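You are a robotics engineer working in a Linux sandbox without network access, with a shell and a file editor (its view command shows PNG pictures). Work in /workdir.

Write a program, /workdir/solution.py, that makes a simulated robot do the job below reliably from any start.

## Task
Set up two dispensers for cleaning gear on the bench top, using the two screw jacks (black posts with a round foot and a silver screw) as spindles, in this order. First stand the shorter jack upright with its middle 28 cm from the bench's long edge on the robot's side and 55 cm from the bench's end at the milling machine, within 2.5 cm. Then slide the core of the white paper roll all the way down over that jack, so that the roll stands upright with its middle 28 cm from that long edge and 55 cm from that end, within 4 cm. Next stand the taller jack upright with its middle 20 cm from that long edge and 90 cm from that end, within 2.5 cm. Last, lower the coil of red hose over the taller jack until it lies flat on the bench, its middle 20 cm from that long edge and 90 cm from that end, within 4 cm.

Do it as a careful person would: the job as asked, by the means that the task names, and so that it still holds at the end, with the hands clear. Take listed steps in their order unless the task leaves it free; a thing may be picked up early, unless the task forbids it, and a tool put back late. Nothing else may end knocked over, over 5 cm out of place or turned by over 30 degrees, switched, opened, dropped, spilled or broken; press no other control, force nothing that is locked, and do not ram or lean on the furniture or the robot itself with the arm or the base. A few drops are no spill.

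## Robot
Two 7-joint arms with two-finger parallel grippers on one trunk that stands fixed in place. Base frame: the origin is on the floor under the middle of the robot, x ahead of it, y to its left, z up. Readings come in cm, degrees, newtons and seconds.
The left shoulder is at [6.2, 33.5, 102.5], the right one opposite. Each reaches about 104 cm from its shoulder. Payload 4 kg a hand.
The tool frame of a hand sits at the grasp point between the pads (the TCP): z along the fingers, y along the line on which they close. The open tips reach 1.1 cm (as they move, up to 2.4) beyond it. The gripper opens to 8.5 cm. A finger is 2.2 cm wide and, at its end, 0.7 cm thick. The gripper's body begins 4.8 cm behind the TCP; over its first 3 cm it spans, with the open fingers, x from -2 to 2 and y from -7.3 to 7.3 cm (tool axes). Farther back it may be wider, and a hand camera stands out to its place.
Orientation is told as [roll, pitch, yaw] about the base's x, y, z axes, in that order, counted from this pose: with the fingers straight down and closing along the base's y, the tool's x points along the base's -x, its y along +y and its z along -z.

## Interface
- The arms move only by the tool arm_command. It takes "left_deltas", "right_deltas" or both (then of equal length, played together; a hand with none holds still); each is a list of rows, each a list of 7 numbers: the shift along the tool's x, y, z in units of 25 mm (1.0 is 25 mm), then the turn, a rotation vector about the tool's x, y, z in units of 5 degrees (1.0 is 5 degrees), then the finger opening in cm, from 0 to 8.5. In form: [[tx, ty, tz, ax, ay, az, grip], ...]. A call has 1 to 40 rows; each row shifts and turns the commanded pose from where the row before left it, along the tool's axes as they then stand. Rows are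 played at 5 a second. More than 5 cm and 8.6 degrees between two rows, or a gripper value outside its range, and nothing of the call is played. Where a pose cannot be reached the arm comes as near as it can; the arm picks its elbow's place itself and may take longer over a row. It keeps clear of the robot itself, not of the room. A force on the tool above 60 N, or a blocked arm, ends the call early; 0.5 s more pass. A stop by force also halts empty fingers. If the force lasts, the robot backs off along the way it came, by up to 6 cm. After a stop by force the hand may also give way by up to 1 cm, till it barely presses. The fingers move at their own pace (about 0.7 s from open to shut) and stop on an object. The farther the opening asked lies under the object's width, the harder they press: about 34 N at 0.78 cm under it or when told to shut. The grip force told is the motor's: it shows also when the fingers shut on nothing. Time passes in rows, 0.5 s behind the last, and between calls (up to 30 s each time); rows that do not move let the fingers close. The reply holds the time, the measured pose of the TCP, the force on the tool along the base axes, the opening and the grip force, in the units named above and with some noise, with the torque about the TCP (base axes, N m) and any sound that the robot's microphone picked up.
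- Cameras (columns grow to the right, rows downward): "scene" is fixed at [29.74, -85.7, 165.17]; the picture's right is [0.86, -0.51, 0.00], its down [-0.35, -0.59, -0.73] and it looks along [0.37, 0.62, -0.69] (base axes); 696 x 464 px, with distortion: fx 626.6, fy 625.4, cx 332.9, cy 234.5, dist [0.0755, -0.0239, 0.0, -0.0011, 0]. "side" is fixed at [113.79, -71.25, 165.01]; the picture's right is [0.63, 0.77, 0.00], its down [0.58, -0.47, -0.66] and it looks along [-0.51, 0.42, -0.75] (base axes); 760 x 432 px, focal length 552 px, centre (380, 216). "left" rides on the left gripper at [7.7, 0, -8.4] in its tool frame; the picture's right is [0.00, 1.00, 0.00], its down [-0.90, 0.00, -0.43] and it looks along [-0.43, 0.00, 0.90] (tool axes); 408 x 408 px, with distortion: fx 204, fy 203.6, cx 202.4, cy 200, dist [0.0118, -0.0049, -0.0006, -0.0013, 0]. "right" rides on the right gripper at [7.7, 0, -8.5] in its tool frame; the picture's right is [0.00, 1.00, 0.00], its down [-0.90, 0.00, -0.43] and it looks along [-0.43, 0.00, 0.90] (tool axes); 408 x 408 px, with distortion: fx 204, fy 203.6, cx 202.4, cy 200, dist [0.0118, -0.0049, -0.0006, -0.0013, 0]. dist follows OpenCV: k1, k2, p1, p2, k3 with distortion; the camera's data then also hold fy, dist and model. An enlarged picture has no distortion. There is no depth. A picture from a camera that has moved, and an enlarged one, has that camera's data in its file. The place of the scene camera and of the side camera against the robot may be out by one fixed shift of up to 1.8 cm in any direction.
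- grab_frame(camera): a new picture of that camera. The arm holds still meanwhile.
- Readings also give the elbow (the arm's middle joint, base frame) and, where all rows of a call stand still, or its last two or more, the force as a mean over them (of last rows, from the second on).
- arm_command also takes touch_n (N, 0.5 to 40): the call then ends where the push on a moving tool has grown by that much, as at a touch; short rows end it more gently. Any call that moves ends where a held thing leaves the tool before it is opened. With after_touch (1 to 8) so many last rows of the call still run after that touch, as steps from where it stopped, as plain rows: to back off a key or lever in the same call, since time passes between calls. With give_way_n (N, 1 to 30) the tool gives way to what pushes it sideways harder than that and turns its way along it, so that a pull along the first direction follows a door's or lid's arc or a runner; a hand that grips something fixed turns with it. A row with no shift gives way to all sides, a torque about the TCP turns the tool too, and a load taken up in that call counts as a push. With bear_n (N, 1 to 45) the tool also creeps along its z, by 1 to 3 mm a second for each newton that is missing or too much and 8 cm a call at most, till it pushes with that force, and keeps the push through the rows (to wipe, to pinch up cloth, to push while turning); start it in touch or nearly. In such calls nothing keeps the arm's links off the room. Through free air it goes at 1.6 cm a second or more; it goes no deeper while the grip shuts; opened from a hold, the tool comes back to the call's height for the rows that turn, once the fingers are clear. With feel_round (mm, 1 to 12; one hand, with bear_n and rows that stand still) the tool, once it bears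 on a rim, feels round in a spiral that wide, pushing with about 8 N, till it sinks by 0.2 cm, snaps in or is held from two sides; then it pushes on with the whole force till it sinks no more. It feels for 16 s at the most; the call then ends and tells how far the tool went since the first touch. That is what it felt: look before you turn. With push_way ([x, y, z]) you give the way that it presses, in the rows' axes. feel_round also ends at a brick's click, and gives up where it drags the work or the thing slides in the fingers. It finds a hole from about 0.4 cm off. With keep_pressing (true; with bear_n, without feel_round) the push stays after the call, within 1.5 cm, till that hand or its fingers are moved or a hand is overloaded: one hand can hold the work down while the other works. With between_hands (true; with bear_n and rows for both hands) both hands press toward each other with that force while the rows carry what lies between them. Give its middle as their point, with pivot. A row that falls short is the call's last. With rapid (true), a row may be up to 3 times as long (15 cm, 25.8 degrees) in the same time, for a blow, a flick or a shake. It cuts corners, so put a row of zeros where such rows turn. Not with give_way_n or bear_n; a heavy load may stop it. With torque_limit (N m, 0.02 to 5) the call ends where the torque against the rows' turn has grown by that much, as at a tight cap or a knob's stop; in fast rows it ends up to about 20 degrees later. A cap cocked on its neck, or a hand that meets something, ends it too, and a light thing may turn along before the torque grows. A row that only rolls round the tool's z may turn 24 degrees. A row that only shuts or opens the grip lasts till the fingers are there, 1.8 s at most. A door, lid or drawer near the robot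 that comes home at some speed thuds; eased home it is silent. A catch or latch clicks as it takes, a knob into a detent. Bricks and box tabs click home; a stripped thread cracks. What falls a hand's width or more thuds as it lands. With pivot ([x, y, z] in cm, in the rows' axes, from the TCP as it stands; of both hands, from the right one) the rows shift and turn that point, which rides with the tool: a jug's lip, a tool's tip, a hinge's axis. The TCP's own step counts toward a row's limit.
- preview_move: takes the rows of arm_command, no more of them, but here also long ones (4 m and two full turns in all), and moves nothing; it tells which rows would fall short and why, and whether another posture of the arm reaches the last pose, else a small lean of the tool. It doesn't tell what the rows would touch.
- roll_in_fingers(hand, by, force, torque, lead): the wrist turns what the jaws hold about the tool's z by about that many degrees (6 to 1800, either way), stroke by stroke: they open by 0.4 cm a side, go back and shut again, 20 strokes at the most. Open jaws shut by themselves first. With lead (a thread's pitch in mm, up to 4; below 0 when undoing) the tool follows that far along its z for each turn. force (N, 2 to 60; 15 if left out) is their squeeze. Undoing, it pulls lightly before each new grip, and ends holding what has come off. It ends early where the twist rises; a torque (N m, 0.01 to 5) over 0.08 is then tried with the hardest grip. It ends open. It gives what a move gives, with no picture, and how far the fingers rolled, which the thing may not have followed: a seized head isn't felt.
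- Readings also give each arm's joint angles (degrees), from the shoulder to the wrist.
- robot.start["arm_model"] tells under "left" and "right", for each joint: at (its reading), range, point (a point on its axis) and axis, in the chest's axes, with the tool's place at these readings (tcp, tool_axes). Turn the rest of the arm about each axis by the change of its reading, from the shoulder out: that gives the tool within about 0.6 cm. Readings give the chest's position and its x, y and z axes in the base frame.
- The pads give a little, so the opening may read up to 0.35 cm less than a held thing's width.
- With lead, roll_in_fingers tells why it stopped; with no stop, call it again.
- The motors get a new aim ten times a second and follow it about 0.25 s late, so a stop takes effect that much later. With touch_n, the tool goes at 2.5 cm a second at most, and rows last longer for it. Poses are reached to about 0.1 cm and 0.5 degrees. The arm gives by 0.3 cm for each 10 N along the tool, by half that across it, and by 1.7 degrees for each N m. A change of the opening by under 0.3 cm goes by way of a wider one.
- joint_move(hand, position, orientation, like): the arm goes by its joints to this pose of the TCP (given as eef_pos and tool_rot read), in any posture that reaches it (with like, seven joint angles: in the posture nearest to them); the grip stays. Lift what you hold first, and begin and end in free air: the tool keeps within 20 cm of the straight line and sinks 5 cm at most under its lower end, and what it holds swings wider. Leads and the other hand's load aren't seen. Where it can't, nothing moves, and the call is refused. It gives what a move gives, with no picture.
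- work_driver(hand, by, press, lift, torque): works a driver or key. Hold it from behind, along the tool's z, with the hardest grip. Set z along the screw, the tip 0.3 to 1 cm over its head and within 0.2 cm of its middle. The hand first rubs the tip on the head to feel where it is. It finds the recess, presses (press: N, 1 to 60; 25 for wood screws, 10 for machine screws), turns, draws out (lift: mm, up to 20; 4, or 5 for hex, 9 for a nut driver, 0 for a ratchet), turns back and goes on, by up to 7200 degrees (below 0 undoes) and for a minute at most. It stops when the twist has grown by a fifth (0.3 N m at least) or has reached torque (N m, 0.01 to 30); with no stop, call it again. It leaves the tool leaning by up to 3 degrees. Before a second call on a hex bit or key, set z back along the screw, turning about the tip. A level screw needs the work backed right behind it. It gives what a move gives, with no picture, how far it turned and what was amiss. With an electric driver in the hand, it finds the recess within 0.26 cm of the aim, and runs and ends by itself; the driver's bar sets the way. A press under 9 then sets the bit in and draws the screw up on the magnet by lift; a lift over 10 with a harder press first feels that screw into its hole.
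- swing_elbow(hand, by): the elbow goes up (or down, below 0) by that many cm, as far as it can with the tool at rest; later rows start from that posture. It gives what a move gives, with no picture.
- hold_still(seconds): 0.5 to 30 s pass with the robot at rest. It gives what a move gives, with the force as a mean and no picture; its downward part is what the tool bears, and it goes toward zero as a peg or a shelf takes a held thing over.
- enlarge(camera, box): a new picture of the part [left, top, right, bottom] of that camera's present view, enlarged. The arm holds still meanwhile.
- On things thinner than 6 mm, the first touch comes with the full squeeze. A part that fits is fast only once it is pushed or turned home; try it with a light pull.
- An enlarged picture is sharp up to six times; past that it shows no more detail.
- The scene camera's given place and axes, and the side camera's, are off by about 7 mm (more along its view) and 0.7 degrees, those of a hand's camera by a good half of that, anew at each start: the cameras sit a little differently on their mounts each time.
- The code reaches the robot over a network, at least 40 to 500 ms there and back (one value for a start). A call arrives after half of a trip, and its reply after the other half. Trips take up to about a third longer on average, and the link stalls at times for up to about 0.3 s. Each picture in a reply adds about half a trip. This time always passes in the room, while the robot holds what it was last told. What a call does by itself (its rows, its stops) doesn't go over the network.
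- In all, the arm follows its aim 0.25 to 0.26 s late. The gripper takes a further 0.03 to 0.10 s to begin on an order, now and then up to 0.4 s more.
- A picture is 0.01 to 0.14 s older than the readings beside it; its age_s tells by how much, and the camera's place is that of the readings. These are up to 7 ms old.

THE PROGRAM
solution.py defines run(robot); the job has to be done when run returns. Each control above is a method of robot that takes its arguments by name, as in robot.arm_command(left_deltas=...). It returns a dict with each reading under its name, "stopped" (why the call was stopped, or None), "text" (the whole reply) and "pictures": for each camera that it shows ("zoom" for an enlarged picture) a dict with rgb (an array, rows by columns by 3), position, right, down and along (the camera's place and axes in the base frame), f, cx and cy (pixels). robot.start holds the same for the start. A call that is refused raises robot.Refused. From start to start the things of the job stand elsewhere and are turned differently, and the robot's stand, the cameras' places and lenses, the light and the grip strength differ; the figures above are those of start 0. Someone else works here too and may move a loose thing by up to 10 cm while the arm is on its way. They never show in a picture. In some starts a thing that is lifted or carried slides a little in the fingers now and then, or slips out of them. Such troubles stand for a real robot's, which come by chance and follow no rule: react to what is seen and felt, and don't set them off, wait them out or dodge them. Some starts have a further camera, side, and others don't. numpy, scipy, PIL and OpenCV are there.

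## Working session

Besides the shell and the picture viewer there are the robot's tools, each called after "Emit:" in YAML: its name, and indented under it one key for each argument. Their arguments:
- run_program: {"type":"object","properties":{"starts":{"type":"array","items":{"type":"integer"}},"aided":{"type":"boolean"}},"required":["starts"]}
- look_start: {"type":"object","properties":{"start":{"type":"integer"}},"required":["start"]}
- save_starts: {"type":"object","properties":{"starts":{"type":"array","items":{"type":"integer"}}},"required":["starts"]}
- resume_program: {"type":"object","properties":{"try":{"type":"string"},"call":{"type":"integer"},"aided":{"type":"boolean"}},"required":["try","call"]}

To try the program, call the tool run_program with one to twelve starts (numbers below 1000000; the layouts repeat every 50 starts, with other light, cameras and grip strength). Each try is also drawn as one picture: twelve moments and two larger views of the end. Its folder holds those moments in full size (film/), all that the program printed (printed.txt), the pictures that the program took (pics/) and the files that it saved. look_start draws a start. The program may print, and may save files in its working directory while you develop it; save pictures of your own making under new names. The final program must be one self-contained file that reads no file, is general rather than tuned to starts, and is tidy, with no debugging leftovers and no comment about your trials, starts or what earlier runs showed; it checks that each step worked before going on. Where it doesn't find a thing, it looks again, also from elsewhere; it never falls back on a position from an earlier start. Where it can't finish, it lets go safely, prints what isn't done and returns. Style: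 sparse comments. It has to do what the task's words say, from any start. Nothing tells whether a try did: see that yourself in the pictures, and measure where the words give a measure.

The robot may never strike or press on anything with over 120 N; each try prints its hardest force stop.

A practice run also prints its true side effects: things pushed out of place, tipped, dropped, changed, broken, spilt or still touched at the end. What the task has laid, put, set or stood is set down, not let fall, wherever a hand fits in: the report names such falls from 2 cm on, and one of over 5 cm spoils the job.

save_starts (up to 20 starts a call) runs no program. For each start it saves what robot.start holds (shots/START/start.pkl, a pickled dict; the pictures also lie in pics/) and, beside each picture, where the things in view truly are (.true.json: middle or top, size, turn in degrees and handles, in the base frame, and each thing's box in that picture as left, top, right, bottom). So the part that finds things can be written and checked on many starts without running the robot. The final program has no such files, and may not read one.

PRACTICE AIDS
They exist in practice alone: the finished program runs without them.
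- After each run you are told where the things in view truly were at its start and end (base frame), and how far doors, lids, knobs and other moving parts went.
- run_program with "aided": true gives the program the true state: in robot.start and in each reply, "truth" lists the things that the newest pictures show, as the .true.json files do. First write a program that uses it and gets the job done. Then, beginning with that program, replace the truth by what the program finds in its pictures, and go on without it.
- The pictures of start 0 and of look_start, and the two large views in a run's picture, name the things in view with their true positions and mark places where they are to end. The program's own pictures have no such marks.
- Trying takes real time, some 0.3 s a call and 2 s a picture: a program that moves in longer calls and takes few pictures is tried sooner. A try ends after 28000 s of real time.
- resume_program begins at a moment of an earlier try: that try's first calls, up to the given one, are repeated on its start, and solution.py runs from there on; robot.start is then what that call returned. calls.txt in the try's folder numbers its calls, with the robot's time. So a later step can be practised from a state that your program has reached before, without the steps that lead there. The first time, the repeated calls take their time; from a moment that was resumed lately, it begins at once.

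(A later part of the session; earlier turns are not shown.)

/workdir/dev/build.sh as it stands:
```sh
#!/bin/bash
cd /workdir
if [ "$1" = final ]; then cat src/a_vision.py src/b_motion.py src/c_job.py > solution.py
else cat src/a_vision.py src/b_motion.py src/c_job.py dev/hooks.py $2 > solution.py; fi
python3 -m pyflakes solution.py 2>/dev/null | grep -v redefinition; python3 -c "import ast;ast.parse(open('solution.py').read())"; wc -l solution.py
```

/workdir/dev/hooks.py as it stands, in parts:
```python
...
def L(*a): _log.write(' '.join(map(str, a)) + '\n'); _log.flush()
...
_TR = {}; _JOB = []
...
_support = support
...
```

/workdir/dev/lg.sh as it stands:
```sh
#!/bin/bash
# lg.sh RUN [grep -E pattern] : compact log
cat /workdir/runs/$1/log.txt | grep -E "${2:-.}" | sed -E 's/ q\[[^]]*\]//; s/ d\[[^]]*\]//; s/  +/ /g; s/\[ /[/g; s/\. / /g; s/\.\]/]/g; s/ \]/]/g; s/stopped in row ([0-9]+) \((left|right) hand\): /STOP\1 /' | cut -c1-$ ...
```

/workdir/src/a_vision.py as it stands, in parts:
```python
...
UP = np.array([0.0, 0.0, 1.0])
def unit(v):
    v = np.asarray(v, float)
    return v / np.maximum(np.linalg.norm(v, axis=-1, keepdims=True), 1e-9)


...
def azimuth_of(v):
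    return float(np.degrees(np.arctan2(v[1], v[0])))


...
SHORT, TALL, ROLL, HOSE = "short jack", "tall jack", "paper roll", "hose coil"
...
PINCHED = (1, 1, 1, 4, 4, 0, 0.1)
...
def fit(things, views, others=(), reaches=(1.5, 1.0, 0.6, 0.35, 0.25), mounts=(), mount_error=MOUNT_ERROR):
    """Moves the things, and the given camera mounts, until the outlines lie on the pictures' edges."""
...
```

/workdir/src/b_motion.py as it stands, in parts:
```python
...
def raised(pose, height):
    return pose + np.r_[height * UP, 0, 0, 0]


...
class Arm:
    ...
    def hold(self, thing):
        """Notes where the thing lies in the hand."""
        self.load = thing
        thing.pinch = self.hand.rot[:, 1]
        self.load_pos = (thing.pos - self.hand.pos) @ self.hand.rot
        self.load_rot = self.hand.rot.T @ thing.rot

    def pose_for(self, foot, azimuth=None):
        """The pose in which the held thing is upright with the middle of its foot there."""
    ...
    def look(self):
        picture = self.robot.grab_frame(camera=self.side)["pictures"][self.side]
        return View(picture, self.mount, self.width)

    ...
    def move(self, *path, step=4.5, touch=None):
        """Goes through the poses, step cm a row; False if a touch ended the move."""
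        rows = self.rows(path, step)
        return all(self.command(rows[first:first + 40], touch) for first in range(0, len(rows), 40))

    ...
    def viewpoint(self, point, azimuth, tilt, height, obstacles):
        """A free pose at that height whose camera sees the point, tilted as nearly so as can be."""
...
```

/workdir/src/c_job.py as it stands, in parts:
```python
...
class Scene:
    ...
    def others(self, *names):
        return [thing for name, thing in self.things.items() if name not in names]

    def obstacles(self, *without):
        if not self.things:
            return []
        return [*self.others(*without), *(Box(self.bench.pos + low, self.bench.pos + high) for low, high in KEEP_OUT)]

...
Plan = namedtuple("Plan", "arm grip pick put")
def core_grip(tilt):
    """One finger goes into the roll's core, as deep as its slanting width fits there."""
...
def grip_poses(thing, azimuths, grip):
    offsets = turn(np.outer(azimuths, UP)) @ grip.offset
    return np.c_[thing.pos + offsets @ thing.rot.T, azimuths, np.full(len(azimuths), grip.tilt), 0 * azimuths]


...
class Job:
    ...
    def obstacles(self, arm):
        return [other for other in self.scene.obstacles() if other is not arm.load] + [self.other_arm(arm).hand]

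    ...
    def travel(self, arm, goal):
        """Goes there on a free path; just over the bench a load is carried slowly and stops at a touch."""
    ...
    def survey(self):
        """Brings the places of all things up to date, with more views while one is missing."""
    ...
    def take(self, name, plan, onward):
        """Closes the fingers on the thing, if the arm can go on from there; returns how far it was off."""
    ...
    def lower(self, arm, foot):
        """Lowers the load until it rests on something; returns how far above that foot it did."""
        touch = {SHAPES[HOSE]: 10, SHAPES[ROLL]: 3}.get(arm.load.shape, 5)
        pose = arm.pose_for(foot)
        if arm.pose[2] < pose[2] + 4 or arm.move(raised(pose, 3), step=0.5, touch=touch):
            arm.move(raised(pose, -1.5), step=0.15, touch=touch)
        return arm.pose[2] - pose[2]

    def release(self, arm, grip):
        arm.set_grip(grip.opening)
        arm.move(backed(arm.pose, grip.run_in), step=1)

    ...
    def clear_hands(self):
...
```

Emit:
run_program:
  starts: [0,5,9,13,20,32]
  aided: true

```text
start 0: the program ran to its end; ended at 320 s after 147 calls; force stops 0; side effects: paper roll is still touched; picture: runs/013_start0/film.png
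truly, at the start (base frame, cm): screw jack middle [84.2, -44.5, 75.6], turned 160.0 degrees; steel bench top top [81.5, -5.0, 72.0], turned 180.0 degrees; paper towel roll middle [71.7, -16.9, 83.5], turned -88.0 degrees; screw jack middle [58.2, -24.1, 78.0], turned -11.0 degrees; coiled hose middle [71.0, 24.8, 75.4], turned 17.0 degrees; cycle stop button middle [52.3, -72.9, 112.6], slid to -0.0 (shut 0.0, open 0.4); cycle start button middle [52.3, -73.8, 117.4], slid to -0.0 (shut 0.0, open 0.4); emergency stop button middle [52.5, -72.7, 122.9], slid to 0.0 (shut 0.0, open 0.8); jack five head middle [58.2, -24.1, 93.0], turned to -0.0 degrees (shut 0.0, open 3600.0); feed dial middle [63.5, -72.9, 113.2], turned to 30.0 degrees (shut -90.0, open 90.0); end key middle [60.7, -74.4, 117.9], slid to -0.0 (shut 0.0, open 0.2); count zero key middle [58.3, -75.0, 120.8], slid to -0.0 (shut 0.0, open 0.2); rel key middle [63.0, -74.4, 117.7], slid to -0.0 (shut 0.0, open 0.2); hold key middle [60.6, -75.0, 120.8], slid to -0.0 (shut 0.0, open 0.2); c lock key middle [58.0, -75.6, 123.7], slid to -0.0 (shut 0.0, open 0.2); jack five thread middle [58.2, -24.1, 86.3], slid to -0.0 (shut 0.0, open 2.0)
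truly, at the end (base frame, cm): screw jack middle [83.2, -32.9, 75.6], turned 159.0 degrees; steel bench top top [81.5, -5.0, 72.0], turned 180.0 degrees; paper towel roll middle [82.8, -32.3, 90.7], turned -104.0 degrees; screw jack middle [58.2, -24.1, 78.0], turned -11.0 degrees; coiled hose middle [71.0, 24.8, 75.4], turned 17.0 degrees; jack five head middle [58.2, -24.1, 93.0], turned to -0.0 degrees (shut 0.0, open 3600.0); jack five thread middle [58.2, -24.1, 86.3], slid to -0.0 (shut 0.0, open 2.0); jack three head middle [83.2, -32.9, 84.0], turned to 0.8 degrees (shut 0.0, open 3600.0); jack three thread middle [83.2, -32.9, 79.3], slid to 0.0 (shut 0.0, open 2.0); program nine key middle [83.2, -72.7, 102.2], slid to -0.0 (shut 0.0, open 0.2); program five key middle [85.2, -72.7, 104.5], slid to -0.0 (shut 0.0, open 0.2); program eight key middle [85.2, -72.7, 102.2], slid to -0.0 (shut 0.0, open 0.2); program ten key middle [79.4, -72.8, 106.8], slid to -0.0 (shut 0.0, open 0.2); program four key middle [87.3, -72.7, 104.5], slid to -0.0 (shut 0.0, open 0.2); program seven key middle [87.3, -72.7, 102.2], slid to -0.0 (shut 0.0, open 0.2); program eleven key middle [77.3, -72.8, 106.8], slid to -0.0 (shut 0.0, open 0.2)
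truly, parts that move: cycle stop button slides from 0 (shut) to 4 (open) mm: -0 at the start, -0 to -0 on the way, -0 at the end; cycle start button slides from 0 (shut) to 4 (open) mm: -0 at the start, -0 to -0 on the way, -0 at the end; emergency stop button slides from 0 (shut) to 8 (open) mm: 0 at the start, 0 to 0 on the way, 0 at the end; jack five head turns from 0 (shut) to 3600 (open) degrees: -0 at the start, -0 to -0 on the way, -0 at the end; feed dial turns from -90 (shut) to 90 (open) degrees: 30 at the start, 30 to 30 on the way, 30 at the end; end key slides from 0 (shut) to 2 (open) mm: -0 at the start, -0 to -0 on the way, -0 at the end; count zero key slides from 0 (shut) to 2 (open) mm: -0 at the start, -0 to -0 on the way, -0 at the end; rel key slides from 0 (shut) to 2 (open) mm: -0 at the start, -0 to -0 on the way, -0 at the end

start 5: the program ran to its end; ended at 300 s after 142 calls; force stops 0; side effects: paper roll is still touched; picture: runs/013_start5/film.png
truly, at the start (base frame, cm): screw jack middle [61.2, -18.4, 75.6], turned 172.0 degrees; steel bench top top [76.5, 0.0, 72.0], turned 180.0 degrees; paper towel roll middle [81.5, -15.0, 83.5], turned 84.0 degrees; screw jack middle [59.6, -8.7, 78.0], turned 162.0 degrees; coiled hose middle [68.5, 30.9, 75.4], turned 5.0 degrees; jack five head middle [59.6, -8.7, 93.0], turned to -0.0 degrees (shut 0.0, open 3600.0); jack three head middle [61.2, -18.4, 84.0], turned to -0.0 degrees (shut 0.0, open 3600.0); jack five thread middle [59.6, -8.7, 86.3], slid to -0.0 (shut 0.0, open 2.0); jack three thread middle [61.2, -18.4, 79.3], slid to -0.0 (shut 0.0, open 2.0); degreaser bottle trigger middle [53.1, 53.9, 90.0], turned to -0.0 degrees (shut 0.0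, open 20.0)
truly, at the end (base frame, cm): screw jack middle [78.1, -28.0, 75.6], turned 161.0 degrees; steel bench top top [76.5, 0.0, 72.0], turned 180.0 degrees; paper towel roll middle [77.7, -27.6, 90.7], turned 81.0 degrees; screw jack middle [59.6, -8.7, 78.0], turned 162.0 degrees; coiled hose middle [68.5, 30.9, 75.4], turned 5.0 degrees; jack five head middle [59.6, -8.7, 93.0], turned to -0.0 degrees (shut 0.0, open 3600.0); jack five thread middle [59.6, -8.7, 86.3], slid to -0.0 (shut 0.0, open 2.0); jack three head middle [78.1, -28.0, 84.0], turned to -0.0 degrees (shut 0.0, open 3600.0); jack three thread middle [78.1, -28.0, 79.3], slid to -0.0 (shut 0.0, open 2.0); program eight key middle [80.2, -67.7, 102.2], slid to -0.0 (shut 0.0, open 0.2); program four key middle [82.3, -67.7, 104.5], slid to -0.0 (shut 0.0, open 0.2); program seven key middle [82.3, -67.7, 102.2], slid to -0.0 (shut 0.0, open 0.2)
truly, parts that move: jack five head turns from 0 (shut) to 3600 (open) degrees: -0 at the start, -0 to -0 on the way, -0 at the end; jack three head turns from 0 (shut) to 3600 (open) degrees: -0 at the start, -0 to -0 on the way, -0 at the end; jack five thread slides from 0 (shut) to 20 (open) mm: -0 at the start, -0 to -0 on the way, -0 at the end; jack three thread slides from 0 (shut) to 20 (open) mm: -0 at the start, -0 to -0 on the way, -0 at the end; degreaser bottle trigger turns from 0 (shut) to 20 (open) degrees: -0 at the start, -0 to -0 on the way, -0 at the end; vice two front jaw slides from 0 (shut) to 12 (open) mm: 6.1 at the start, 6.1 to 6.1 on the way, 6.1 at the end; program eighteen key slides from 0 (shut) to 2 (open) mm: -0 at the start, -0 to -0 on the way, -0 at the end; program fifteen key slides from 0 (shut) to 2 (open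) mm: -0 at the start, -0 to -0 on the way, -0 at the end

start 9: the program ran to its end; ended at 293 s after 148 calls; force stops 0; side effects: paper roll is still touched; picture: runs/013_start9/film.png
truly, at the start (base frame, cm): screw jack middle [60.5, -30.3, 75.6], turned -157.0 degrees; steel bench top top [76.5, -5.0, 72.0], turned 180.0 degrees; paper towel roll middle [73.4, 4.4, 83.5], turned 64.0 degrees; screw jack middle [57.9, 5.4, 78.0], turned -33.0 degrees; coiled hose middle [69.2, 26.3, 75.4], turned 180.0 degrees; jack five head middle [57.9, 5.4, 93.0], turned to -0.0 degrees (shut 0.0, open 3600.0); jack five thread middle [57.9, 5.4, 86.3], slid to -0.0 (shut 0.0, open 2.0); jack three head middle [60.5, -30.3, 84.0], turned to -0.0 degrees (shut 0.0, open 3600.0); jack three thread middle [60.5, -30.3, 79.3], slid to -0.0 (shut 0.0, open 2.0); degreaser bottle trigger middle [53.1, 48.9, 90.0], turned to -0.0 degrees (shut 0.0, open 20.0); degreaser bottle middle [56.0, 50.0, 83.2], turned 20.0 degrees; vice two front jaw middle [89.0, 29.9, 80.5], slid to 0.61 (shut 0.0, open 1.2)
truly, at the end (base frame, cm): screw jack middle [78.1, -33.0, 75.6], turned -159.0 degrees; steel bench top top [76.5, -5.0, 72.0], turned 180.0 degrees; paper towel roll middle [78.3, -32.2, 90.7], turned 39.0 degrees; screw jack middle [57.9, 5.4, 78.0], turned -33.0 degrees; coiled hose middle [69.2, 26.3, 75.4], turned 180.0 degrees; jack three head middle [78.1, -33.0, 84.0], turned to 0.1 degrees (shut 0.0, open 3600.0); jack three thread middle [78.1, -33.0, 79.3], slid to 0.0 (shut 0.0, open 2.0); jack five head middle [57.9, 5.4, 93.0], turned to -0.0 degrees (shut 0.0, open 3600.0); jack five thread middle [57.9, 5.4, 86.3], slid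 to -0.0 (shut 0.0, open 2.0); program nine key middle [78.2, -72.7, 102.2], slid to -0.0 (shut 0.0, open 0.2); program six key middle [78.2, -72.7, 104.5], slid to -0.0 (shut 0.0, open 0.2); program eight key middle [80.2, -72.7, 102.2], slid to -0.0 (shut 0.0, open 0.2); program sixteen key middle [74.4, -72.7, 102.2], slid to -0.0 (shut 0.0, open 0.2); program five key middle [80.2, -72.7, 104.5], slid to -0.0 (shut 0.0, open 0.2); program thirteen key middle [74.4, -72.7, 104.5], slid to -0.0 (shut 0.0, open 0.2); program three key middle [78.2, -72.8, 106.8], slid to -0.0 (shut 0.0, open 0.2)
truly, parts that move: jack five head turns from 0 (shut) to 3600 (open) degrees: -0 at the start, -0 to -0 on the way, -0 at the end; jack five thread slides from 0 (shut) to 20 (open) mm: -0 at the start, -0 to -0 on the way, -0 at the end; jack three head turns from 0 (shut) to 3600 (open) degrees: -0 at the start, -0 to 0.1 on the way, 0.1 at the end; jack three thread slides from 0 (shut) to 20 (open) mm: -0 at the start, -0 to -0 on the way, 0 at the end; degreaser bottle trigger turns from 0 (shut) to 20 (open) degrees: -0 at the start, -0 to -0 on the way, -0 at the end; vice two front jaw slides from 0 (shut) to 12 (open) mm: 6.1 at the start, 6.1 to 6.1 on the way, 6.1 at the end; vice two screw turns from 0 (shut) to 1800 (open) degrees: 885 at the start, 885 to 885 on the way, 885 at the end; program nine key slides from 0 (shut) to 2 (open) mm: -0 at the start, -0 to -0 on the way, -0 at the end

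start 13: the program ran to its end; ended at 324 s after 177 calls; force stops 0; side effects: paper roll is still touched; picture: runs/013_start13/film.png
truly, at the start (base frame, cm): screw jack middle [62.7, -30.8, 75.6], turned 115.0 degrees; steel bench top top [76.5, 5.0, 72.0], turned -180.0 degrees; paper towel roll middle [68.7, -0.1, 83.5], turned -116.0 degrees; screw jack middle [53.5, -4.0, 78.0], turned -174.0 degrees; coiled hose middle [65.1, 29.7, 75.4], turned 91.0 degrees; jack five head middle [53.5, -4.0, 93.0], turned to -0.0 degrees (shut 0.0, open 3600.0); jack five thread middle [53.5, -4.0, 86.3], slid to -0.0 (shut 0.0, open 2.0); jack three head middle [62.7, -30.8, 84.0], turned to -0.0 degrees (shut 0.0, open 3600.0); jack three thread middle [62.7, -30.8, 79.3], slid to -0.0 (shut 0.0, open 2.0); degreaser bottle trigger middle [53.1, 59.0, 90.0], turned to -0.0 degrees (shut 0.0, open 20.0)
truly, at the end (base frame, cm): screw jack middle [78.0, -22.7, 75.6], turned 108.0 degrees; steel bench top top [76.5, 5.0, 72.0], turned -180.0 degrees; paper towel roll middle [78.3, -22.1, 90.7], turned -138.0 degrees; screw jack middle [53.5, -4.0, 78.0], turned -174.0 degrees; coiled hose middle [65.1, 29.7, 75.4], turned 91.0 degrees; jack five head middle [53.5, -4.0, 93.0], turned to -0.0 degrees (shut 0.0, open 3600.0); jack five thread middle [53.5, -4.0, 86.3], slid to -0.0 (shut 0.0, open 2.0); jack three head middle [78.0, -22.7, 84.0], turned to 0.6 degrees (shut 0.0, open 3600.0); jack three thread middle [78.0, -22.7, 79.3], slid to 0.0 (shut 0.0, open 2.0); program nine key middle [78.2, -62.7, 102.2], slid to -0.0 (shut 0.0, open 0.2); program eight key middle [80.2, -62.7, 102.2], slid to -0.0 (shut 0.0, open 0.2);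 program seven key middle [82.3, -62.7, 102.2], slid to -0.0 (shut 0.0, open 0.2); program four key middle [82.3, -62.7, 104.5], slid to -0.0 (shut 0.0, open 0.2)
truly, parts that move: jack five head turns from 0 (shut) to 3600 (open) degrees: -0 at the start, -0 to -0 on the way, -0 at the end; jack five thread slides from 0 (shut) to 20 (open) mm: -0 at the start, -0 to -0 on the way, -0 at the end; jack three head turns from 0 (shut) to 3600 (open) degrees: -0 at the start, -0 to 1 on the way, 0.6 at the end; jack three thread slides from 0 (shut) to 20 (open) mm: -0 at the start, -0 to -0 on the way, 0 at the end; degreaser bottle trigger turns from 0 (shut) to 20 (open) degrees: -0 at the start, -0 to -0 on the way, -0 at the end; program nine key slides from 0 (shut) to 2 (open) mm: -0 at the start, -0 to -0 on the way, -0 at the end; program eight key slides from 0 (shut) to 2 (open) mm: -0 at the start, -0 to -0 on the way, -0 at the end; program seven key slides from 0 (shut) to 2 (open) mm: -0 at the start, -0 to -0 on the way, -0 at the end

start 20: the program ran to its end; ended at 335 s after 164 calls; force stops 0; side effects: paper roll is still touched; picture: runs/013_start20/film.png
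truly, at the start (base frame, cm): screw jack middle [65.9, -21.8, 75.6], turned -128.0 degrees; steel bench top top [76.5, 0.0, 72.0], turned 180.0 degrees; paper towel roll middle [97.3, -16.5, 83.5], turned 109.0 degrees; screw jack middle [56.4, 9.9, 78.0], turned 42.0 degrees; coiled hose middle [66.4, 29.6, 75.4], turned -1.0 degrees; jack five head middle [56.4, 9.9, 93.0], turned to -0.0 degrees (shut 0.0, open 3600.0); jack five thread middle [56.4, 9.9, 86.3], slid to -0.0 (shut 0.0, open 2.0); jack three head middle [65.9, -21.8, 84.0], turned to -0.0 degrees (shut 0.0, open 3600.0); jack three thread middle [65.9, -21.8, 79.3], slid to -0.0 (shut 0.0, open 2.0); degreaser bottle trigger middle [53.1, 53.9, 90.0], turned to -0.0 degrees (shut 0.0, open 20.0)
truly, at the end (base frame, cm): screw jack middle [78.2, -27.7, 75.6], turned -135.0 degrees; steel bench top top [76.5, 0.0, 72.0], turned 180.0 degrees; paper towel roll middle [78.5, -27.0, 90.7], turned 120.0 degrees; screw jack middle [56.4, 9.9, 78.0], turned 42.0 degrees; coiled hose middle [66.4, 29.6, 75.4], turned -1.0 degrees; jack three head middle [78.2, -27.7, 84.0], turned to 0.5 degrees (shut 0.0, open 3600.0); jack three thread middle [78.2, -27.7, 79.3], slid to 0.0 (shut 0.0, open 2.0); jack five head middle [56.4, 9.9, 93.0], turned to -0.0 degrees (shut 0.0, open 3600.0); jack five thread middle [56.4, 9.9, 86.3], slid to -0.0 (shut 0.0, open 2.0); program nine key middle [78.2, -67.7, 102.2], slid to -0.0 (shut 0.0, open 0.2); program six key middle [78.2, -67.7, 104.5], slid to -0.0 (shut 0.0, open 0.2); program eight key middle [80.2, -67.7, 102.2], slid to -0.0 (shut 0.0, open 0.2); program five key middle [80.2, -67.7, 104.5], slid to -0.0 (shut 0.0, open 0.2); program sixteen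 key middle [74.4, -67.7, 102.2], slid to -0.0 (shut 0.0, open 0.2); program thirteen key middle [74.4, -67.7, 104.5], slid to -0.0 (shut 0.0, open 0.2); program seven key middle [82.3, -67.7, 102.2], slid to -0.0 (shut 0.0, open 0.2)
truly, parts that move: jack five head turns from 0 (shut) to 3600 (open) degrees: -0 at the start, -0 to -0 on the way, -0 at the end; jack five thread slides from 0 (shut) to 20 (open) mm: -0 at the start, -0 to -0 on the way, -0 at the end; jack three head turns from 0 (shut) to 3600 (open) degrees: -0 at the start, -0 to 1 on the way, 0.5 at the end; jack three thread slides from 0 (shut) to 20 (open) mm: -0 at the start, -0 to -0 on the way, 0 at the end; degreaser bottle trigger turns from 0 (shut) to 20 (open) degrees: -0 at the start, -0 to -0 on the way, -0 at the end; program twelve key slides from 0 (shut) to 2 (open) mm: -0 at the start, -0 to -0 on the way, -0 at the end; program fifteen key slides from 0 (shut) to 2 (open) mm: -0 at the start, -0 to -0 on the way, -0 at the end; program eleven key slides from 0 (shut) to 2 (open) mm: -0 at the start, -0 to -0 on the way, -0 at the end

start 32: the program ran to its end; ended at 375 s after 172 calls; force stops 0; side effects: paper roll is still touched; picture: runs/013_start32/film.png
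truly, at the start (base frame, cm): screw jack middle [75.4, -40.8, 75.6], turned 13.0 degrees; steel bench top top [81.5, 0.0, 72.0], turned 180.0 degrees; paper towel roll middle [100.1, -18.6, 83.5], turned -25.0 degrees; screw jack middle [66.1, -15.5, 78.0], turned 154.0 degrees; coiled hose middle [68.7, 33.5, 75.4], turned 89.0 degrees; cycle stop button middle [52.3, -67.9, 112.6], slid to -0.0 (shut 0.0, open 0.4); feed dial middle [63.5, -67.9, 113.2], turned to 30.0 degrees (shut -90.0, open 90.0); jack five head middle [66.1, -15.5, 93.0], turned to -0.0 degrees (shut 0.0, open 3600.0); jack five thread middle [66.1, -15.5, 86.3], slid to -0.0 (shut 0.0, open 2.0); mode dial middle [72.0, -67.8, 112.8], turned to 60.0 degrees (shut -60.0, open 60.0); program twelve key middle [75.3, -67.8, 106.8], slid to -0.0 (shut 0.0, open 0.2); alarm off key middle [72.2, -69.4, 117.5], slid to -0.0 (shut 0.0, open 0.2); program eleven key middle [77.3, -67.8, 106.8], slid to -0.0 (shut 0.0, open 0.2); mm key middle [74.5, -69.4, 117.5], slid to -0.0 (shut 0.0, open 0.2); t six key middle [77.5, -68.1, 111.1], slid to -0.0 (shut 0.0, open 0.2); program ten key middle [79.4, -67.8, 106.8], slid to -0.0 (shut 0.0, open 0.2)
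truly, at the end (base frame, cm): screw jack middle [83.1, -28.2, 75.6], turned 23.0 degrees; steel bench top top [81.5, 0.0, 72.0], turned 180.0 degrees; paper towel roll middle [82.8, -28.1, 90.8], turned -35.0 degrees; screw jack middle [66.1, -15.5, 78.0], turned 154.0 degrees; coiled hose middle [68.7, 33.5, 75.4], turned 89.0 degrees; jack five head middle [66.1, -15.5, 93.0], turned to -0.0 degrees (shut 0.0, open 3600.0); jack five thread middle [66.1, -15.5, 86.3], slid to -0.0 (shut 0.0, open 2.0); jack three head middle [83.1, -28.2, 84.0], turned to 0.2 degrees (shut 0.0, open 3600.0); jack three thread middle [83.1, -28.2, 79.3], slid to 0.0 (shut 0.0, open 2.0); program nine key middle [83.2, -67.7, 102.2], slid to -0.0 (shut 0.0, open 0.2); program eight key middle [85.2, -67.7, 102.2], slid to -0.0 (shut 0.0, open 0.2); program five key middle [85.2, -67.7, 104.5], slid to -0.0 (shut 0.0, open 0.2); program seven key middle [87.3, -67.7, 102.2], slid to -0.0 (shut 0.0, open 0.2); program ten key middle [79.4, -67.8, 106.8], slid to -0.0 (shut 0.0, open 0.2); program four key middle [87.3, -67.7, 104.5], slid to -0.0 (shut 0.0, open 0.2); program eleven key middle [77.3, -67.8, 106.8], slid to -0.0 (shut 0.0, open 0.2)
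truly, parts that move: cycle stop button slides from 0 (shut) to 4 (open) mm: -0 at the start, -0 to -0 on the way, -0 at the end; feed dial turns from -90 (shut) to 90 (open) degrees: 30 at the start, 30 to 30 on the way, 30 at the end; jack five head turns from 0 (shut) to 3600 (open) degrees: -0 at the start, -0 to -0 on the way, -0 at the end; jack five thread slides from 0 (shut) to 20 (open) mm: -0 at the start, -0 to -0 on the way, -0 at the end; mode dial turns from -60 (shut) to 60 (open) degrees: 60 at the start, 60 to 60 on the way, 60 at the end; program twelve key slides from 0 (shut) to 2 (open) mm: -0 at the start, -0 to -0 on the way, -0 at the end; alarm off key slides from 0 (shut) to 2 (open) mm: -0 at the start, -0 to -0 on the way, -0 at the end; program eleven key slides from 0 (shut) to 2 (open) mm: -0 at the start, -0 to -0 on the way, -0 at the end
```

```bash
cd /workdir; for r in runs/013_*; do echo $r; grep -E 'PROBE|!!' $r/log.txt | sed -E 's/  +/ /g' | cut -c1-210; done
```

```text
runs/013_start0
PROBE shift 0 way [ 0.01 -1. 0. ] w 2.73 sq 0.213 tilt 30.0 foot-jack [0. 0.1] axis [ 0. -0.01] top-tcp [-0.59 -3.03 -2.15] true-vis [ 0.06 -0.33]
PROBE +way 0.12:0.0 0.19:-0.0 0.39:-1.1
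PROBE -way -0.04:-0.1 0.13:-0.0 0.25:-0.0 0.52:-0.4 0.75:-0.5 0.82:-0.5 1.02:-0.5 1.33:-1.1
PROBE +fwd 0.07:-0.1 0.17:-0.0 0.43:-0.1 0.52:-0.3 0.91:-0.2 0.98:-0.1 1.16:-0.4 1.43:-0.3 1.59:-0.4
PROBE -fwd -0.03:-0.1 0.30:-0.3 0.49:-0.1 0.45:-0.3 0.75:-0.5 1.02:-0.2 1.16:-0.4 1.39:-0.5 1.63:-0.2
PROBE down False 7.244523629276699 [ 0. -0.5 0.8]
runs/013_start13
!! Trying again: the load touched something
!! Trying again: the load touched something
PROBE shift 0 way [ 0.14 -0.99 0. ] w 3.27 sq 0.167 tilt 25.0 foot-jack [-0.03 0.17] axis [-0. -0.01] top-tcp [-0.77 -2.82 -0.67] true-vis [ 0.09 -0.7 ]
PROBE +way 0.18:-0.1 0.45:0.2 0.58:-0.0 0.73:-0.8 0.86:-1.3
PROBE -way 0.02:-0.0 0.04:-0.6 0.18:-0.9
PROBE +fwd -0.04:-0.1 0.09:-0.0 0.33:0.0 0.65:0.0 0.74:0.1 0.94:-0.3 1.04:-0.6 1.59:-0.7 1.62:-0.4
PROBE -fwd 0.07:-1.4
PROBE down False 7.045372736430366 [-0.3 -0.2 0.4]
runs/013_start20
!! Trying again: the tall jack isn't where it was
PROBE shift 0 way [ 0.08 -1. 0. ] w 3.29 sq 0.185 tilt 33.0 foot-jack [0.19 0.01] axis [0. 0.01] top-tcp [-0.65 -2.85 -0.84] true-vis [-0.04 -0.59]
PROBE +way 0.03:0.2 0.21:0.0 0.35:-0.3 0.51:-1.5
PROBE -way 0.06:0.0 0.28:-0.0 0.33:-0.0 0.45:-1.5
PROBE +fwd 0.27:0.1 0.16:-0.1 0.70:-0.2 0.85:0.0 1.01:-0.4 1.02:-0.5 1.31:-0.9
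PROBE -fwd -0.23:0.1 -0.05:-0.2 0.10:-0.8 0.38:-1.4
PROBE down False 7.159820974700267 [-0.2 -0.5 0.7]
runs/013_start32
PROBE shift 0 way [ 0.07 -1. 0. ] w 3.31 sq 0.17 tilt 32.0 foot-jack [ 0.21 -0.04] axis [-0.01 0. ] top-tcp [-0.71 -2.89 -0.9 ] true-vis [ 0.06 -0.33]
PROBE +way -0.02:0.1 0.16:0.1 0.37:-0.3 0.45:-0.9
PROBE -way -0.05:0.1 0.30:0.1 0.38:0.1 0.51:-0.4 0.78:-1.4
PROBE +fwd 0.16:-0.1 0.43:-0.1 0.62:-0.1 0.83:0.0 1.08:0.1 1.00:0.1 1.56:-0.2 1.68:-0.3 1.69:-0.3
PROBE -fwd -0.20:-0.1 -0.12:-0.5 0.22:-0.8 0.46:-0.8 0.58:-0.7 0.87:-0.6 0.90:-0.2 1.21:-0.7 1.46:-1.0
PROBE down False 7.309303941651848 [ 0.2 0.2 -0.8]
runs/013_start5
PROBE shift 0 way [ 0.08 -1. -0. ] w 2.72 sq 0.176 tilt 23.0 foot-jack [0.15 0.02] axis [0. 0.01] top-tcp [-0.23 -3.48 -2.01] true-vis [-0.18 -0.49]
PROBE +way 0.00:0.0 0.25:0.1 0.45:0.1 0.55:-0.2 0.64:-0.5 1.03:-1.3
PROBE -way 0.03:-0.6 0.18:-0.9 0.52:-1.1
PROBE +fwd 0.19:-0.1 0.40:0.0 0.52:0.1 0.73:0.1 1.03:0.0 1.24:-0.3 1.30:-0.2 1.40:-0.0 1.64:-0.1
PROBE -fwd -0.27:-0.2 0.21:-0.2 0.27:-0.0 0.39:-0.2 0.78:-0.3 0.91:-0.6 1.01:-0.1 1.04:-0.2 1.56:-0.4
PROBE down False 7.188475389470511 [ 0.7 -0.3 0.4]
runs/013_start9
!! Trying again: the held thing slipped out
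PROBE shift 0 way [ 0.01 -1. 0. ] w 3.07 sq 0.168 tilt 21.0 foot-jack [ 0. -0.06] axis [ 0.01 -0. ] top-tcp [-0.49 -2.99 -0.8 ] true-vis [ 0.13 -0.69]
PROBE +way -0.04:-0.0 0.15:0.1 0.28:-0.0 0.52:-0.1 0.59:-1.4
PROBE -way 0.28:-1.5
PROBE +fwd 0.06:0.1 0.14:0.0 0.37:-0.1 0.69:-0.2 0.73:-0.0 1.11:0.2 1.19:-0.2 1.39:-0.2 1.60:-0.4
PROBE -fwd 0.19:-0.9
PROBE down False 7.157467276703159 [ 0.4 0.1 -0.6]
```

```bash
cd /workdir && cat > dev/x_pinch.py <<'EOF'

# experiment: squash against pinch
def _step(self, name):
    sc = self.scene
    for opening in (3.7, 3.5, 3.3, 3.0, 2.6):
        goal = sc.things[ROLL].pos.copy()
        arm = self.arms['right']; helper = self.arms['left']
        grip = core_grip(26)
        pick = grip_poses(sc.things[ROLL], np.array([azimuth_of(goal - arm.shoulder)]), grip)[0]
        plan = Plan(arm, grip, pick, pick)
        sg = arm.set_grip
        arm.set_grip = lambda o: sg(opening if o == 0 else o)
        self.take(ROLL, plan, [])
        del arm.set_grip
        roll = sc.things[ROLL]; roll.squash, roll.freedom = 0.1, np.array(PINCHED); arm.hold(roll)
        arm.move(raised(arm.pose, 6), step=0.8)
        for k in range(2):
            views = []
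            for az in ((-30, -80) if k == 0 else (-80, -30)):
                pose = helper.viewpoint(roll.pos + 6 * UP, az, 56, 101, self.obstacles(helper))
                if pose is not None: self.travel(helper, pose); views.append(helper.look())
            fit([roll], [*views, arm.look()], sc.others(ROLL), reaches=(2.5, 2, 1.5, 1, 0.6, 0.35, 0.25)); arm.hold(roll)
            way = unit(arm.hand.rot[:, 1] * (1, 1, 0)); fwd = np.cross(way, UP)
            r = arm.robot.hold_still(seconds=1)
            L('PROBE', opening, 't', r['t'], 'w', arm.width, 'f', r['right_finger_force'], 'sup', round(_support(roll, views), 2), len(views), 'sq', round(roll.squash, 3), 'axis', np.degrees(roll.axis @ np.c_[fwd, way]), 'top-tcp', (roll.top - arm.pose[:3]) @ np.c_[fwd, way, UP],
              'true-vis', (np.array(_TR['paper'][0]) - roll.middle) @ np.c_[fwd, way, UP])
            if k == 0:
                p = arm.pose.copy(); arm.move(raised(p, 10), p, step=2.5)
        arm.move(arm.pose_for(goal + 2 * UP), step=0.5)
        self.lower(arm, goal); self.release(arm, grip)
        self.clear_hands(); self.survey()
    raise SystemExit
Job.do_step = _step
ROUNDS = 1
_run2 = run
def run(robot):
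    try: _run2(robot)
    except SystemExit: pass
EOF
dev/build.sh dev dev/x_pinch.py; for r in 013_start13 013_start9 013_start20; do echo $r; dev/lg.sh $r . 140 | grep -B7 '!!' | cut -c1-140; done
```

```text
1336 solution.py
013_start13
 sup 0.00 v1 tall [53.71 -4.05 72] err[0.21 -0.05]
 sup 0.00 v1 tall [67.36 -8.6 72] err[13.86 -4.6]
 sup 0.00 v1 tall [67.36 -16.3 72] err[13.86 -12.3]
 sup 0.00 v1 tall [61.06 -11.4 72] err[7.56 -7.4]
 #35 t73 arm r3 [63 -30.8 83.6 2.6 25 -0.1] w2.67 F[0.3 -0.7 0] 
 #36 t75 arm r6 [63.1 -30.9 86.2 2.6 25.3 0] w2.45 F[0.7 -1.6 2.1] 
 #38 t76 arm r20 [63.4 -30.6 86.2 2.8 24.9 0.3] w2.45 F[0.9 0.8 0.3] touch4 STOP2 the force on the tool changed 
!! Trying again: the load touched something
--
 sup 0.00 v1 tall [53.7 -4.04 72] err[0.2 -0.04]
 sup 0.00 v1 tall [68.05 -9.29 72] err[14.55 -5.29]
 sup 0.00 v1 tall [67.35 -16.29 72] err[13.85 -12.29]
 sup 0.00 v1 tall [61.05 -12.09 72] err[7.55 -8.09]
 #62 t114 arm r3 [62.8 -30.7 83.8 2.7 24.9 -0.3] w2.39 F[0.1 -0.8 0.5] 
 #63 t116 arm r6 [62.7 -30.6 86.1 2.6 24.8 -0.2] w2.39 F[0 0.1 -7] 
 #65 t117 arm r20 [63.4 -30.3 86.4 2.7 25 -0.2] w2.52 F[0.6 -1.1 0.1] touch4 STOP2 the force on the tool changed 
!! Trying again: the load touched something
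013_start9
 sup 0.00 v1 tall [68.69 3.65 72] err[10.79 -1.75]
 sup 0.21 v1 tall [54.77 13.29 72] err[-3.13 7.89]
 #65 t128 arm r3 [74.8 1.1 95.2 29.1 26.2 0] w3.41 F[0.2 -0.1 1] 
 #66 t130 arm r6 [74.8 1.1 97.6 29.1 26.2 -0.2] w3.32 F[-0.3 -0.3 -1.7] 
< path [76 -9 98 22 26] [77 -28 111 7 26] [77 -28 111 7 26]
 #68 t133 arm r12 [75 -2.3 97.8 26.8 26.3 0] w0.0 F[-0.3 -0.9 0.1] touch4 STOP5 the held thing left the tool; 
 #69 t135 arm r3 [75 -2.3 97.8 26.8 26.3 0] w8.51 F[0.1 0.2 0.2] 
!! Trying again: the held thing slipped out
013_start20
 #81 pic right
 sup 0.85 v1 paper [84.6 -6.58 72] err[0 0.12]
 sup 0.59 v1 short [78.15 -27.73 72] err[0.05 -0.03]
 sup 0.30 v1 tall [56.4 9.97 72] err[0 0.07]
 sup 0.58 v1 tall [61.5 4.72 72] err[5.1 -5.18]
 sup 0.30 v1 tall [56.4 9.97 72] err[0 0.07]
 sup 0.21 v1 tall [52.58 11.68 72] err[-3.82 1.78]
!! Trying again: the tall jack isn't where it was
```

Emit:
run_program:
  starts: [0,5]
  aided: true

```text
start 0: the program ran to its end; ended at 161 s after 88 calls; force stops 0; side effects: none; picture: runs/014_start0/film.png
truly, at the start (base frame, cm): screw jack middle [84.2, -44.5, 75.6], turned 160.0 degrees; steel bench top top [81.5, -5.0, 72.0], turned 180.0 degrees; paper towel roll middle [71.7, -16.9, 83.5], turned -88.0 degrees; screw jack middle [58.2, -24.1, 78.0], turned -11.0 degrees; coiled hose middle [71.0, 24.8, 75.4], turned 17.0 degrees; cycle stop button middle [52.3, -72.9, 112.6], slid to -0.0 (shut 0.0, open 0.4); cycle start button middle [52.3, -73.8, 117.4], slid to -0.0 (shut 0.0, open 0.4); emergency stop button middle [52.5, -72.7, 122.9], slid to 0.0 (shut 0.0, open 0.8); jack five head middle [58.2, -24.1, 93.0], turned to -0.0 degrees (shut 0.0, open 3600.0); feed dial middle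 [63.5, -72.9, 113.2], turned to 30.0 degrees (shut -90.0, open 90.0); end key middle [60.7, -74.4, 117.9], slid to -0.0 (shut 0.0, open 0.2); count zero key middle [58.3, -75.0, 120.8], slid to -0.0 (shut 0.0, open 0.2); rel key middle [63.0, -74.4, 117.7], slid to -0.0 (shut 0.0, open 0.2); hold key middle [60.6, -75.0, 120.8], slid to -0.0 (shut 0.0, open 0.2); c lock key middle [58.0, -75.6, 123.7], slid to -0.0 (shut 0.0, open 0.2); jack five thread middle [58.2, -24.1, 86.3], slid to -0.0 (shut 0.0, open 2.0)
truly, at the end (base frame, cm): screw jack middle [84.2, -44.5, 75.6], turned 160.0 degrees; steel bench top top [81.5, -5.0, 72.0], turned 180.0 degrees; paper towel roll middle [72.8, -16.9, 83.5], turned -98.0 degrees; screw jack middle [58.2, -24.1, 78.0], turned -11.0 degrees; coiled hose middle [71.0, 24.8, 75.4], turned 17.0 degrees; jack five head middle [58.2, -24.1, 93.0], turned to -0.0 degrees (shut 0.0, open 3600.0); jack five thread middle [58.2, -24.1, 86.3], slid to -0.0 (shut 0.0, open 2.0); degreaser bottle trigger middle [58.1, 48.9, 90.0], turned to -0.0 degrees (shut 0.0, open 20.0); cycle stop button middle [52.3, -72.9, 112.6], slid to -0.0 (shut 0.0, open 0.4); emergency stop button middle [52.5, -72.7, 122.9], slid to 0.0 (shut 0.0, open 0.8); feed dial middle [63.5, -72.9, 113.2], turned to 30.0 degrees (shut -90.0, open 90.0); cycle start button middle [52.3, -73.8, 117.4], slid to -0.0 (shut 0.0, open 0.4); degreaser bottle middle [61.0, 50.0, 83.2], turned 20.0 degrees; end key middle [60.7, -74.4, 117.9], slid to -0.0 (shut 0.0, open 0.2); jack three head middle [84.2, -44.5, 84.0], turned to -0.0 degrees (shut 0.0, open 3600.0); rel key middle [63.0, -74.4, 117.7], slid to -0.0 (shut 0.0, open 0.2)
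truly, parts that move: cycle stop button slides from 0 (shut) to 4 (open) mm: -0 at the start, -0 to -0 on the way, -0 at the end; cycle start button slides from 0 (shut) to 4 (open) mm: -0 at the start, -0 to -0 on the way, -0 at the end; emergency stop button slides from 0 (shut) to 8 (open) mm: 0 at the start, 0 to 0 on the way, 0 at the end; jack five head turns from 0 (shut) to 3600 (open) degrees: -0 at the start, -0 to -0 on the way, -0 at the end; feed dial turns from -90 (shut) to 90 (open) degrees: 30 at the start, 30 to 30 on the way, 30 at the end; end key slides from 0 (shut) to 2 (open) mm: -0 at the start, -0 to -0 on the way, -0 at the end; count zero key slides from 0 (shut) to 2 (open) mm: -0 at the start, -0 to -0 on the way, -0 at the end; rel key slides from 0 (shut) to 2 (open) mm: -0 at the start, -0 to -0 on the way, -0 at the end
Not done: the short jack isn't in its place.
Not done: the paper roll isn't in its place.
Not done: the tall jack isn't in its place.
Not done: the hose coil isn't in its place.

start 5: the program ran to its end; ended at 88 s after 45 calls; force stops 0; side effects: none; picture: runs/014_start5/film.png
truly, at the start (base frame, cm): screw jack middle [61.2, -18.4, 75.6], turned 172.0 degrees; steel bench top top [76.5, 0.0, 72.0], turned 180.0 degrees; paper towel roll middle [81.5, -15.0, 83.5], turned 84.0 degrees; screw jack middle [59.6, -8.7, 78.0], turned 162.0 degrees; coiled hose middle [68.5, 30.9, 75.4], turned 5.0 degrees; jack five head middle [59.6, -8.7, 93.0], turned to -0.0 degrees (shut 0.0, open 3600.0); jack three head middle [61.2, -18.4, 84.0], turned to -0.0 degrees (shut 0.0, open 3600.0); jack five thread middle [59.6, -8.7, 86.3], slid to -0.0 (shut 0.0, open 2.0); jack three thread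 middle [61.2, -18.4, 79.3], slid to -0.0 (shut 0.0, open 2.0); degreaser bottle trigger middle [53.1, 53.9, 90.0], turned to -0.0 degrees (shut 0.0, open 20.0)
truly, at the end (base frame, cm): screw jack middle [61.2, -18.4, 75.6], turned 172.0 degrees; steel bench top top [76.5, 0.0, 72.0], turned 180.0 degrees; paper towel roll middle [81.9, -14.8, 83.5], turned 85.0 degrees; screw jack middle [59.6, -8.7, 78.0], turned 162.0 degrees; coiled hose middle [68.5, 30.9, 75.4], turned 5.0 degrees; jack five head middle [59.6, -8.7, 93.0], turned to -0.0 degrees (shut 0.0, open 3600.0); jack three head middle [61.2, -18.4, 84.0], turned to -0.0 degrees (shut 0.0, open 3600.0); jack five thread middle [59.6, -8.7, 86.3], slid to -0.0 (shut 0.0, open 2.0); jack three thread middle [61.2, -18.4, 79.3], slid to -0.0 (shut 0.0, open 2.0); degreaser bottle trigger middle [53.1, 53.9, 90.0], turned to -0.0 degrees (shut 0.0, open 20.0)
truly, parts that move: jack five head turns from 0 (shut) to 3600 (open) degrees: -0 at the start, -0 to -0 on the way, -0 at the end; jack three head turns from 0 (shut) to 3600 (open) degrees: -0 at the start, -0 to -0 on the way, -0 at the end; jack five thread slides from 0 (shut) to 20 (open) mm: -0 at the start, -0 to -0 on the way, -0 at the end; jack three thread slides from 0 (shut) to 20 (open) mm: -0 at the start, -0 to -0 on the way, -0 at the end; degreaser bottle trigger turns from 0 (shut) to 20 (open) degrees: -0 at the start, -0 to -0 on the way, -0 at the end; vice two front jaw slides from 0 (shut) to 12 (open) mm: 6.1 at the start, 6.1 to 6.1 on the way, 6.1 at the end; program eighteen key slides from 0 (shut) to 2 (open) mm: -0 at the start, -0 to -0 on the way, -0 at the end; program fifteen key slides from 0 (shut) to 2 (open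) mm: -0 at the start, -0 to -0 on the way, -0 at the end
Not done: the short jack isn't in its place.
Not done: the paper roll isn't in its place.
Not done: the tall jack isn't in its place.
Not done: the hose coil isn't in its place.
```

```bash
cd /workdir && for r in runs/014_*; do echo $r; grep -E 'PROBE|!!' $r/log.txt | sed -E 's/  +/ /g' | cut -c1-210; done; dev/lg.sh 014_start5 . | grep -v ' sup' | tail -14;  dev/lg.sh 014_start0 . | grep -v ' sup' | tail -12
```

```text
runs/014_start0
PROBE 3.7 t 97.2 w 3.7 f 0.0 sup 0.26 2 sq 0.286 axis [2.74 6.1 ] top-tcp [ 0.17 -1.72 -1.06] true-vis [-0.23 -0.6 -5.38]
PROBE 3.7 t 108.8 w 3.7 f 0.1 sup 0.27 2 sq 0.338 axis [2.38 4.67] top-tcp [ 0.25 -2.04 -1.01] true-vis [-0.2 -0.7 -5.58]
!! Trying again: the held thing slipped out
!! Not done: the short jack isn't in its place.
!! Not done: the paper roll isn't in its place.
!! Not done: the tall jack isn't in its place.
!! Not done: the hose coil isn't in its place.
runs/014_start5
!! Trying again: the held thing slipped out
!! Not done: the short jack isn't in its place.
!! Not done: the paper roll isn't in its place.
!! Not done: the tall jack isn't in its place.
!! Not done: the hose coil isn't in its place.
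 #37 t77 arm r10 [82 -18.5 96.6 13.9 25.8 0.3] w3.76 F[1 -0.2 1.8] STOP4 the held thing left the tool; 
 #38 t79 arm r3 [81.9 -18.5 96.6 14 25.7 0.4] w8.51 F[0.2 -0 0.2] 
!! Trying again: the held thing slipped out
 #39 t82 arm r8 [79.6 -19.3 102 14 25.8 0.4] w8.51 F[-0.2 0.2 0.2] 
 #41 t84 arm r9 [54.9 -29.9 115 0 20.2 0] w8.51 F[-0.7 -0.4 0.3] 
 #43 t87 arm l7 [55.4 23.8 115.2 0.2 20 0.2] w8.5 F[0.3 -0.1 0.1] 
> survey
 #44 pic right
 TRUE paper (81.9, -14.8, 83.5) (11.2, 11.2, 23.0)
 #45 pic left
!! Not done: the short jack isn't in its place.
!! Not done: the paper roll isn't in its place.
!! Not done: the tall jack isn't in its place.
!! Not done: the hose coil isn't in its place.
 #82 t154 arm r3 [72.6 -20.1 99.7 13.9 26 -0.1] w8.49 F[0.2 -0 -0.1] 
!! Trying again: the held thing slipped out
 #84 t157 arm r8 [55.1 -30.2 114.8 0.2 20.2 0] w8.49 F[-1 0 0.3] 
 #86 t160 arm l7 [54.8 24 115.3 -0 19.8 -0.1] w8.53 F[0.5 -0.4 -0.1] 
> survey
 #87 pic right
 TRUE paper (72.8, -16.9, 83.5) (11.2, 11.2, 23.0)
 #88 pic left
!! Not done: the short jack isn't in its place.
!! Not done: the paper roll isn't in its place.
!! Not done: the tall jack isn't in its place.
!! Not done: the hose coil isn't in its place.
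```

```bash
cd /workdir && dev/lg.sh 014_start0 . | grep -v ' sup' | tail -22 | head -10; python3 - <<'EOF'
p='/workdir/dev/x_pinch.py'; s=open(p).read()
s=s.replace("(3.7, 3.5, 3.3, 3.0, 2.6)","(2.6, 2.9, 3.1, 3.25, 3.4)")
open(p,'w').write(s)
EOF
dev/build.sh dev dev/x_pinch.py
```

```text
 #69 t136 arm l7 [43.8 40.3 114.8 -0.2 15.2 0.3] w8.53 F[-0.5 0.7 0.2] 
 #71 t138 arm r6 [60.6 -20.1 106.4 13.8 33.9 -0.2] w5.74 F[0.6 0.6 -0.6] 
 #72 pic right
 #74 t141 arm r5 [69.7 -21.3 101.3 14.2 26.3 0] w5.74 F[0.4 -0 -0.1] 
 #75 pic right
 #77 t143 arm r3 [69.6 -21.1 101.7 14.3 26 0.4] w5.74 F[-0.5 -0.3 -0.2] 
 #78 t147 arm r17 [72.7 -20.1 95.3 13.9 26 -0.1] w5.74 F[0.1 -0.2 -0.3] touch2.5 
 #79 pic right
 #80 t150 arm r3 [72.7 -20.1 95.3 13.8 26 -0.2] w3.62 F[0.4 -0.2 0.1] 
 #81 t152 arm r10 [72.6 -20.2 99.6 13.9 25.9 -0.1] w3.51 F[0.5 -0.6 0] STOP8 the held thing left the tool; 
1336 solution.py
```

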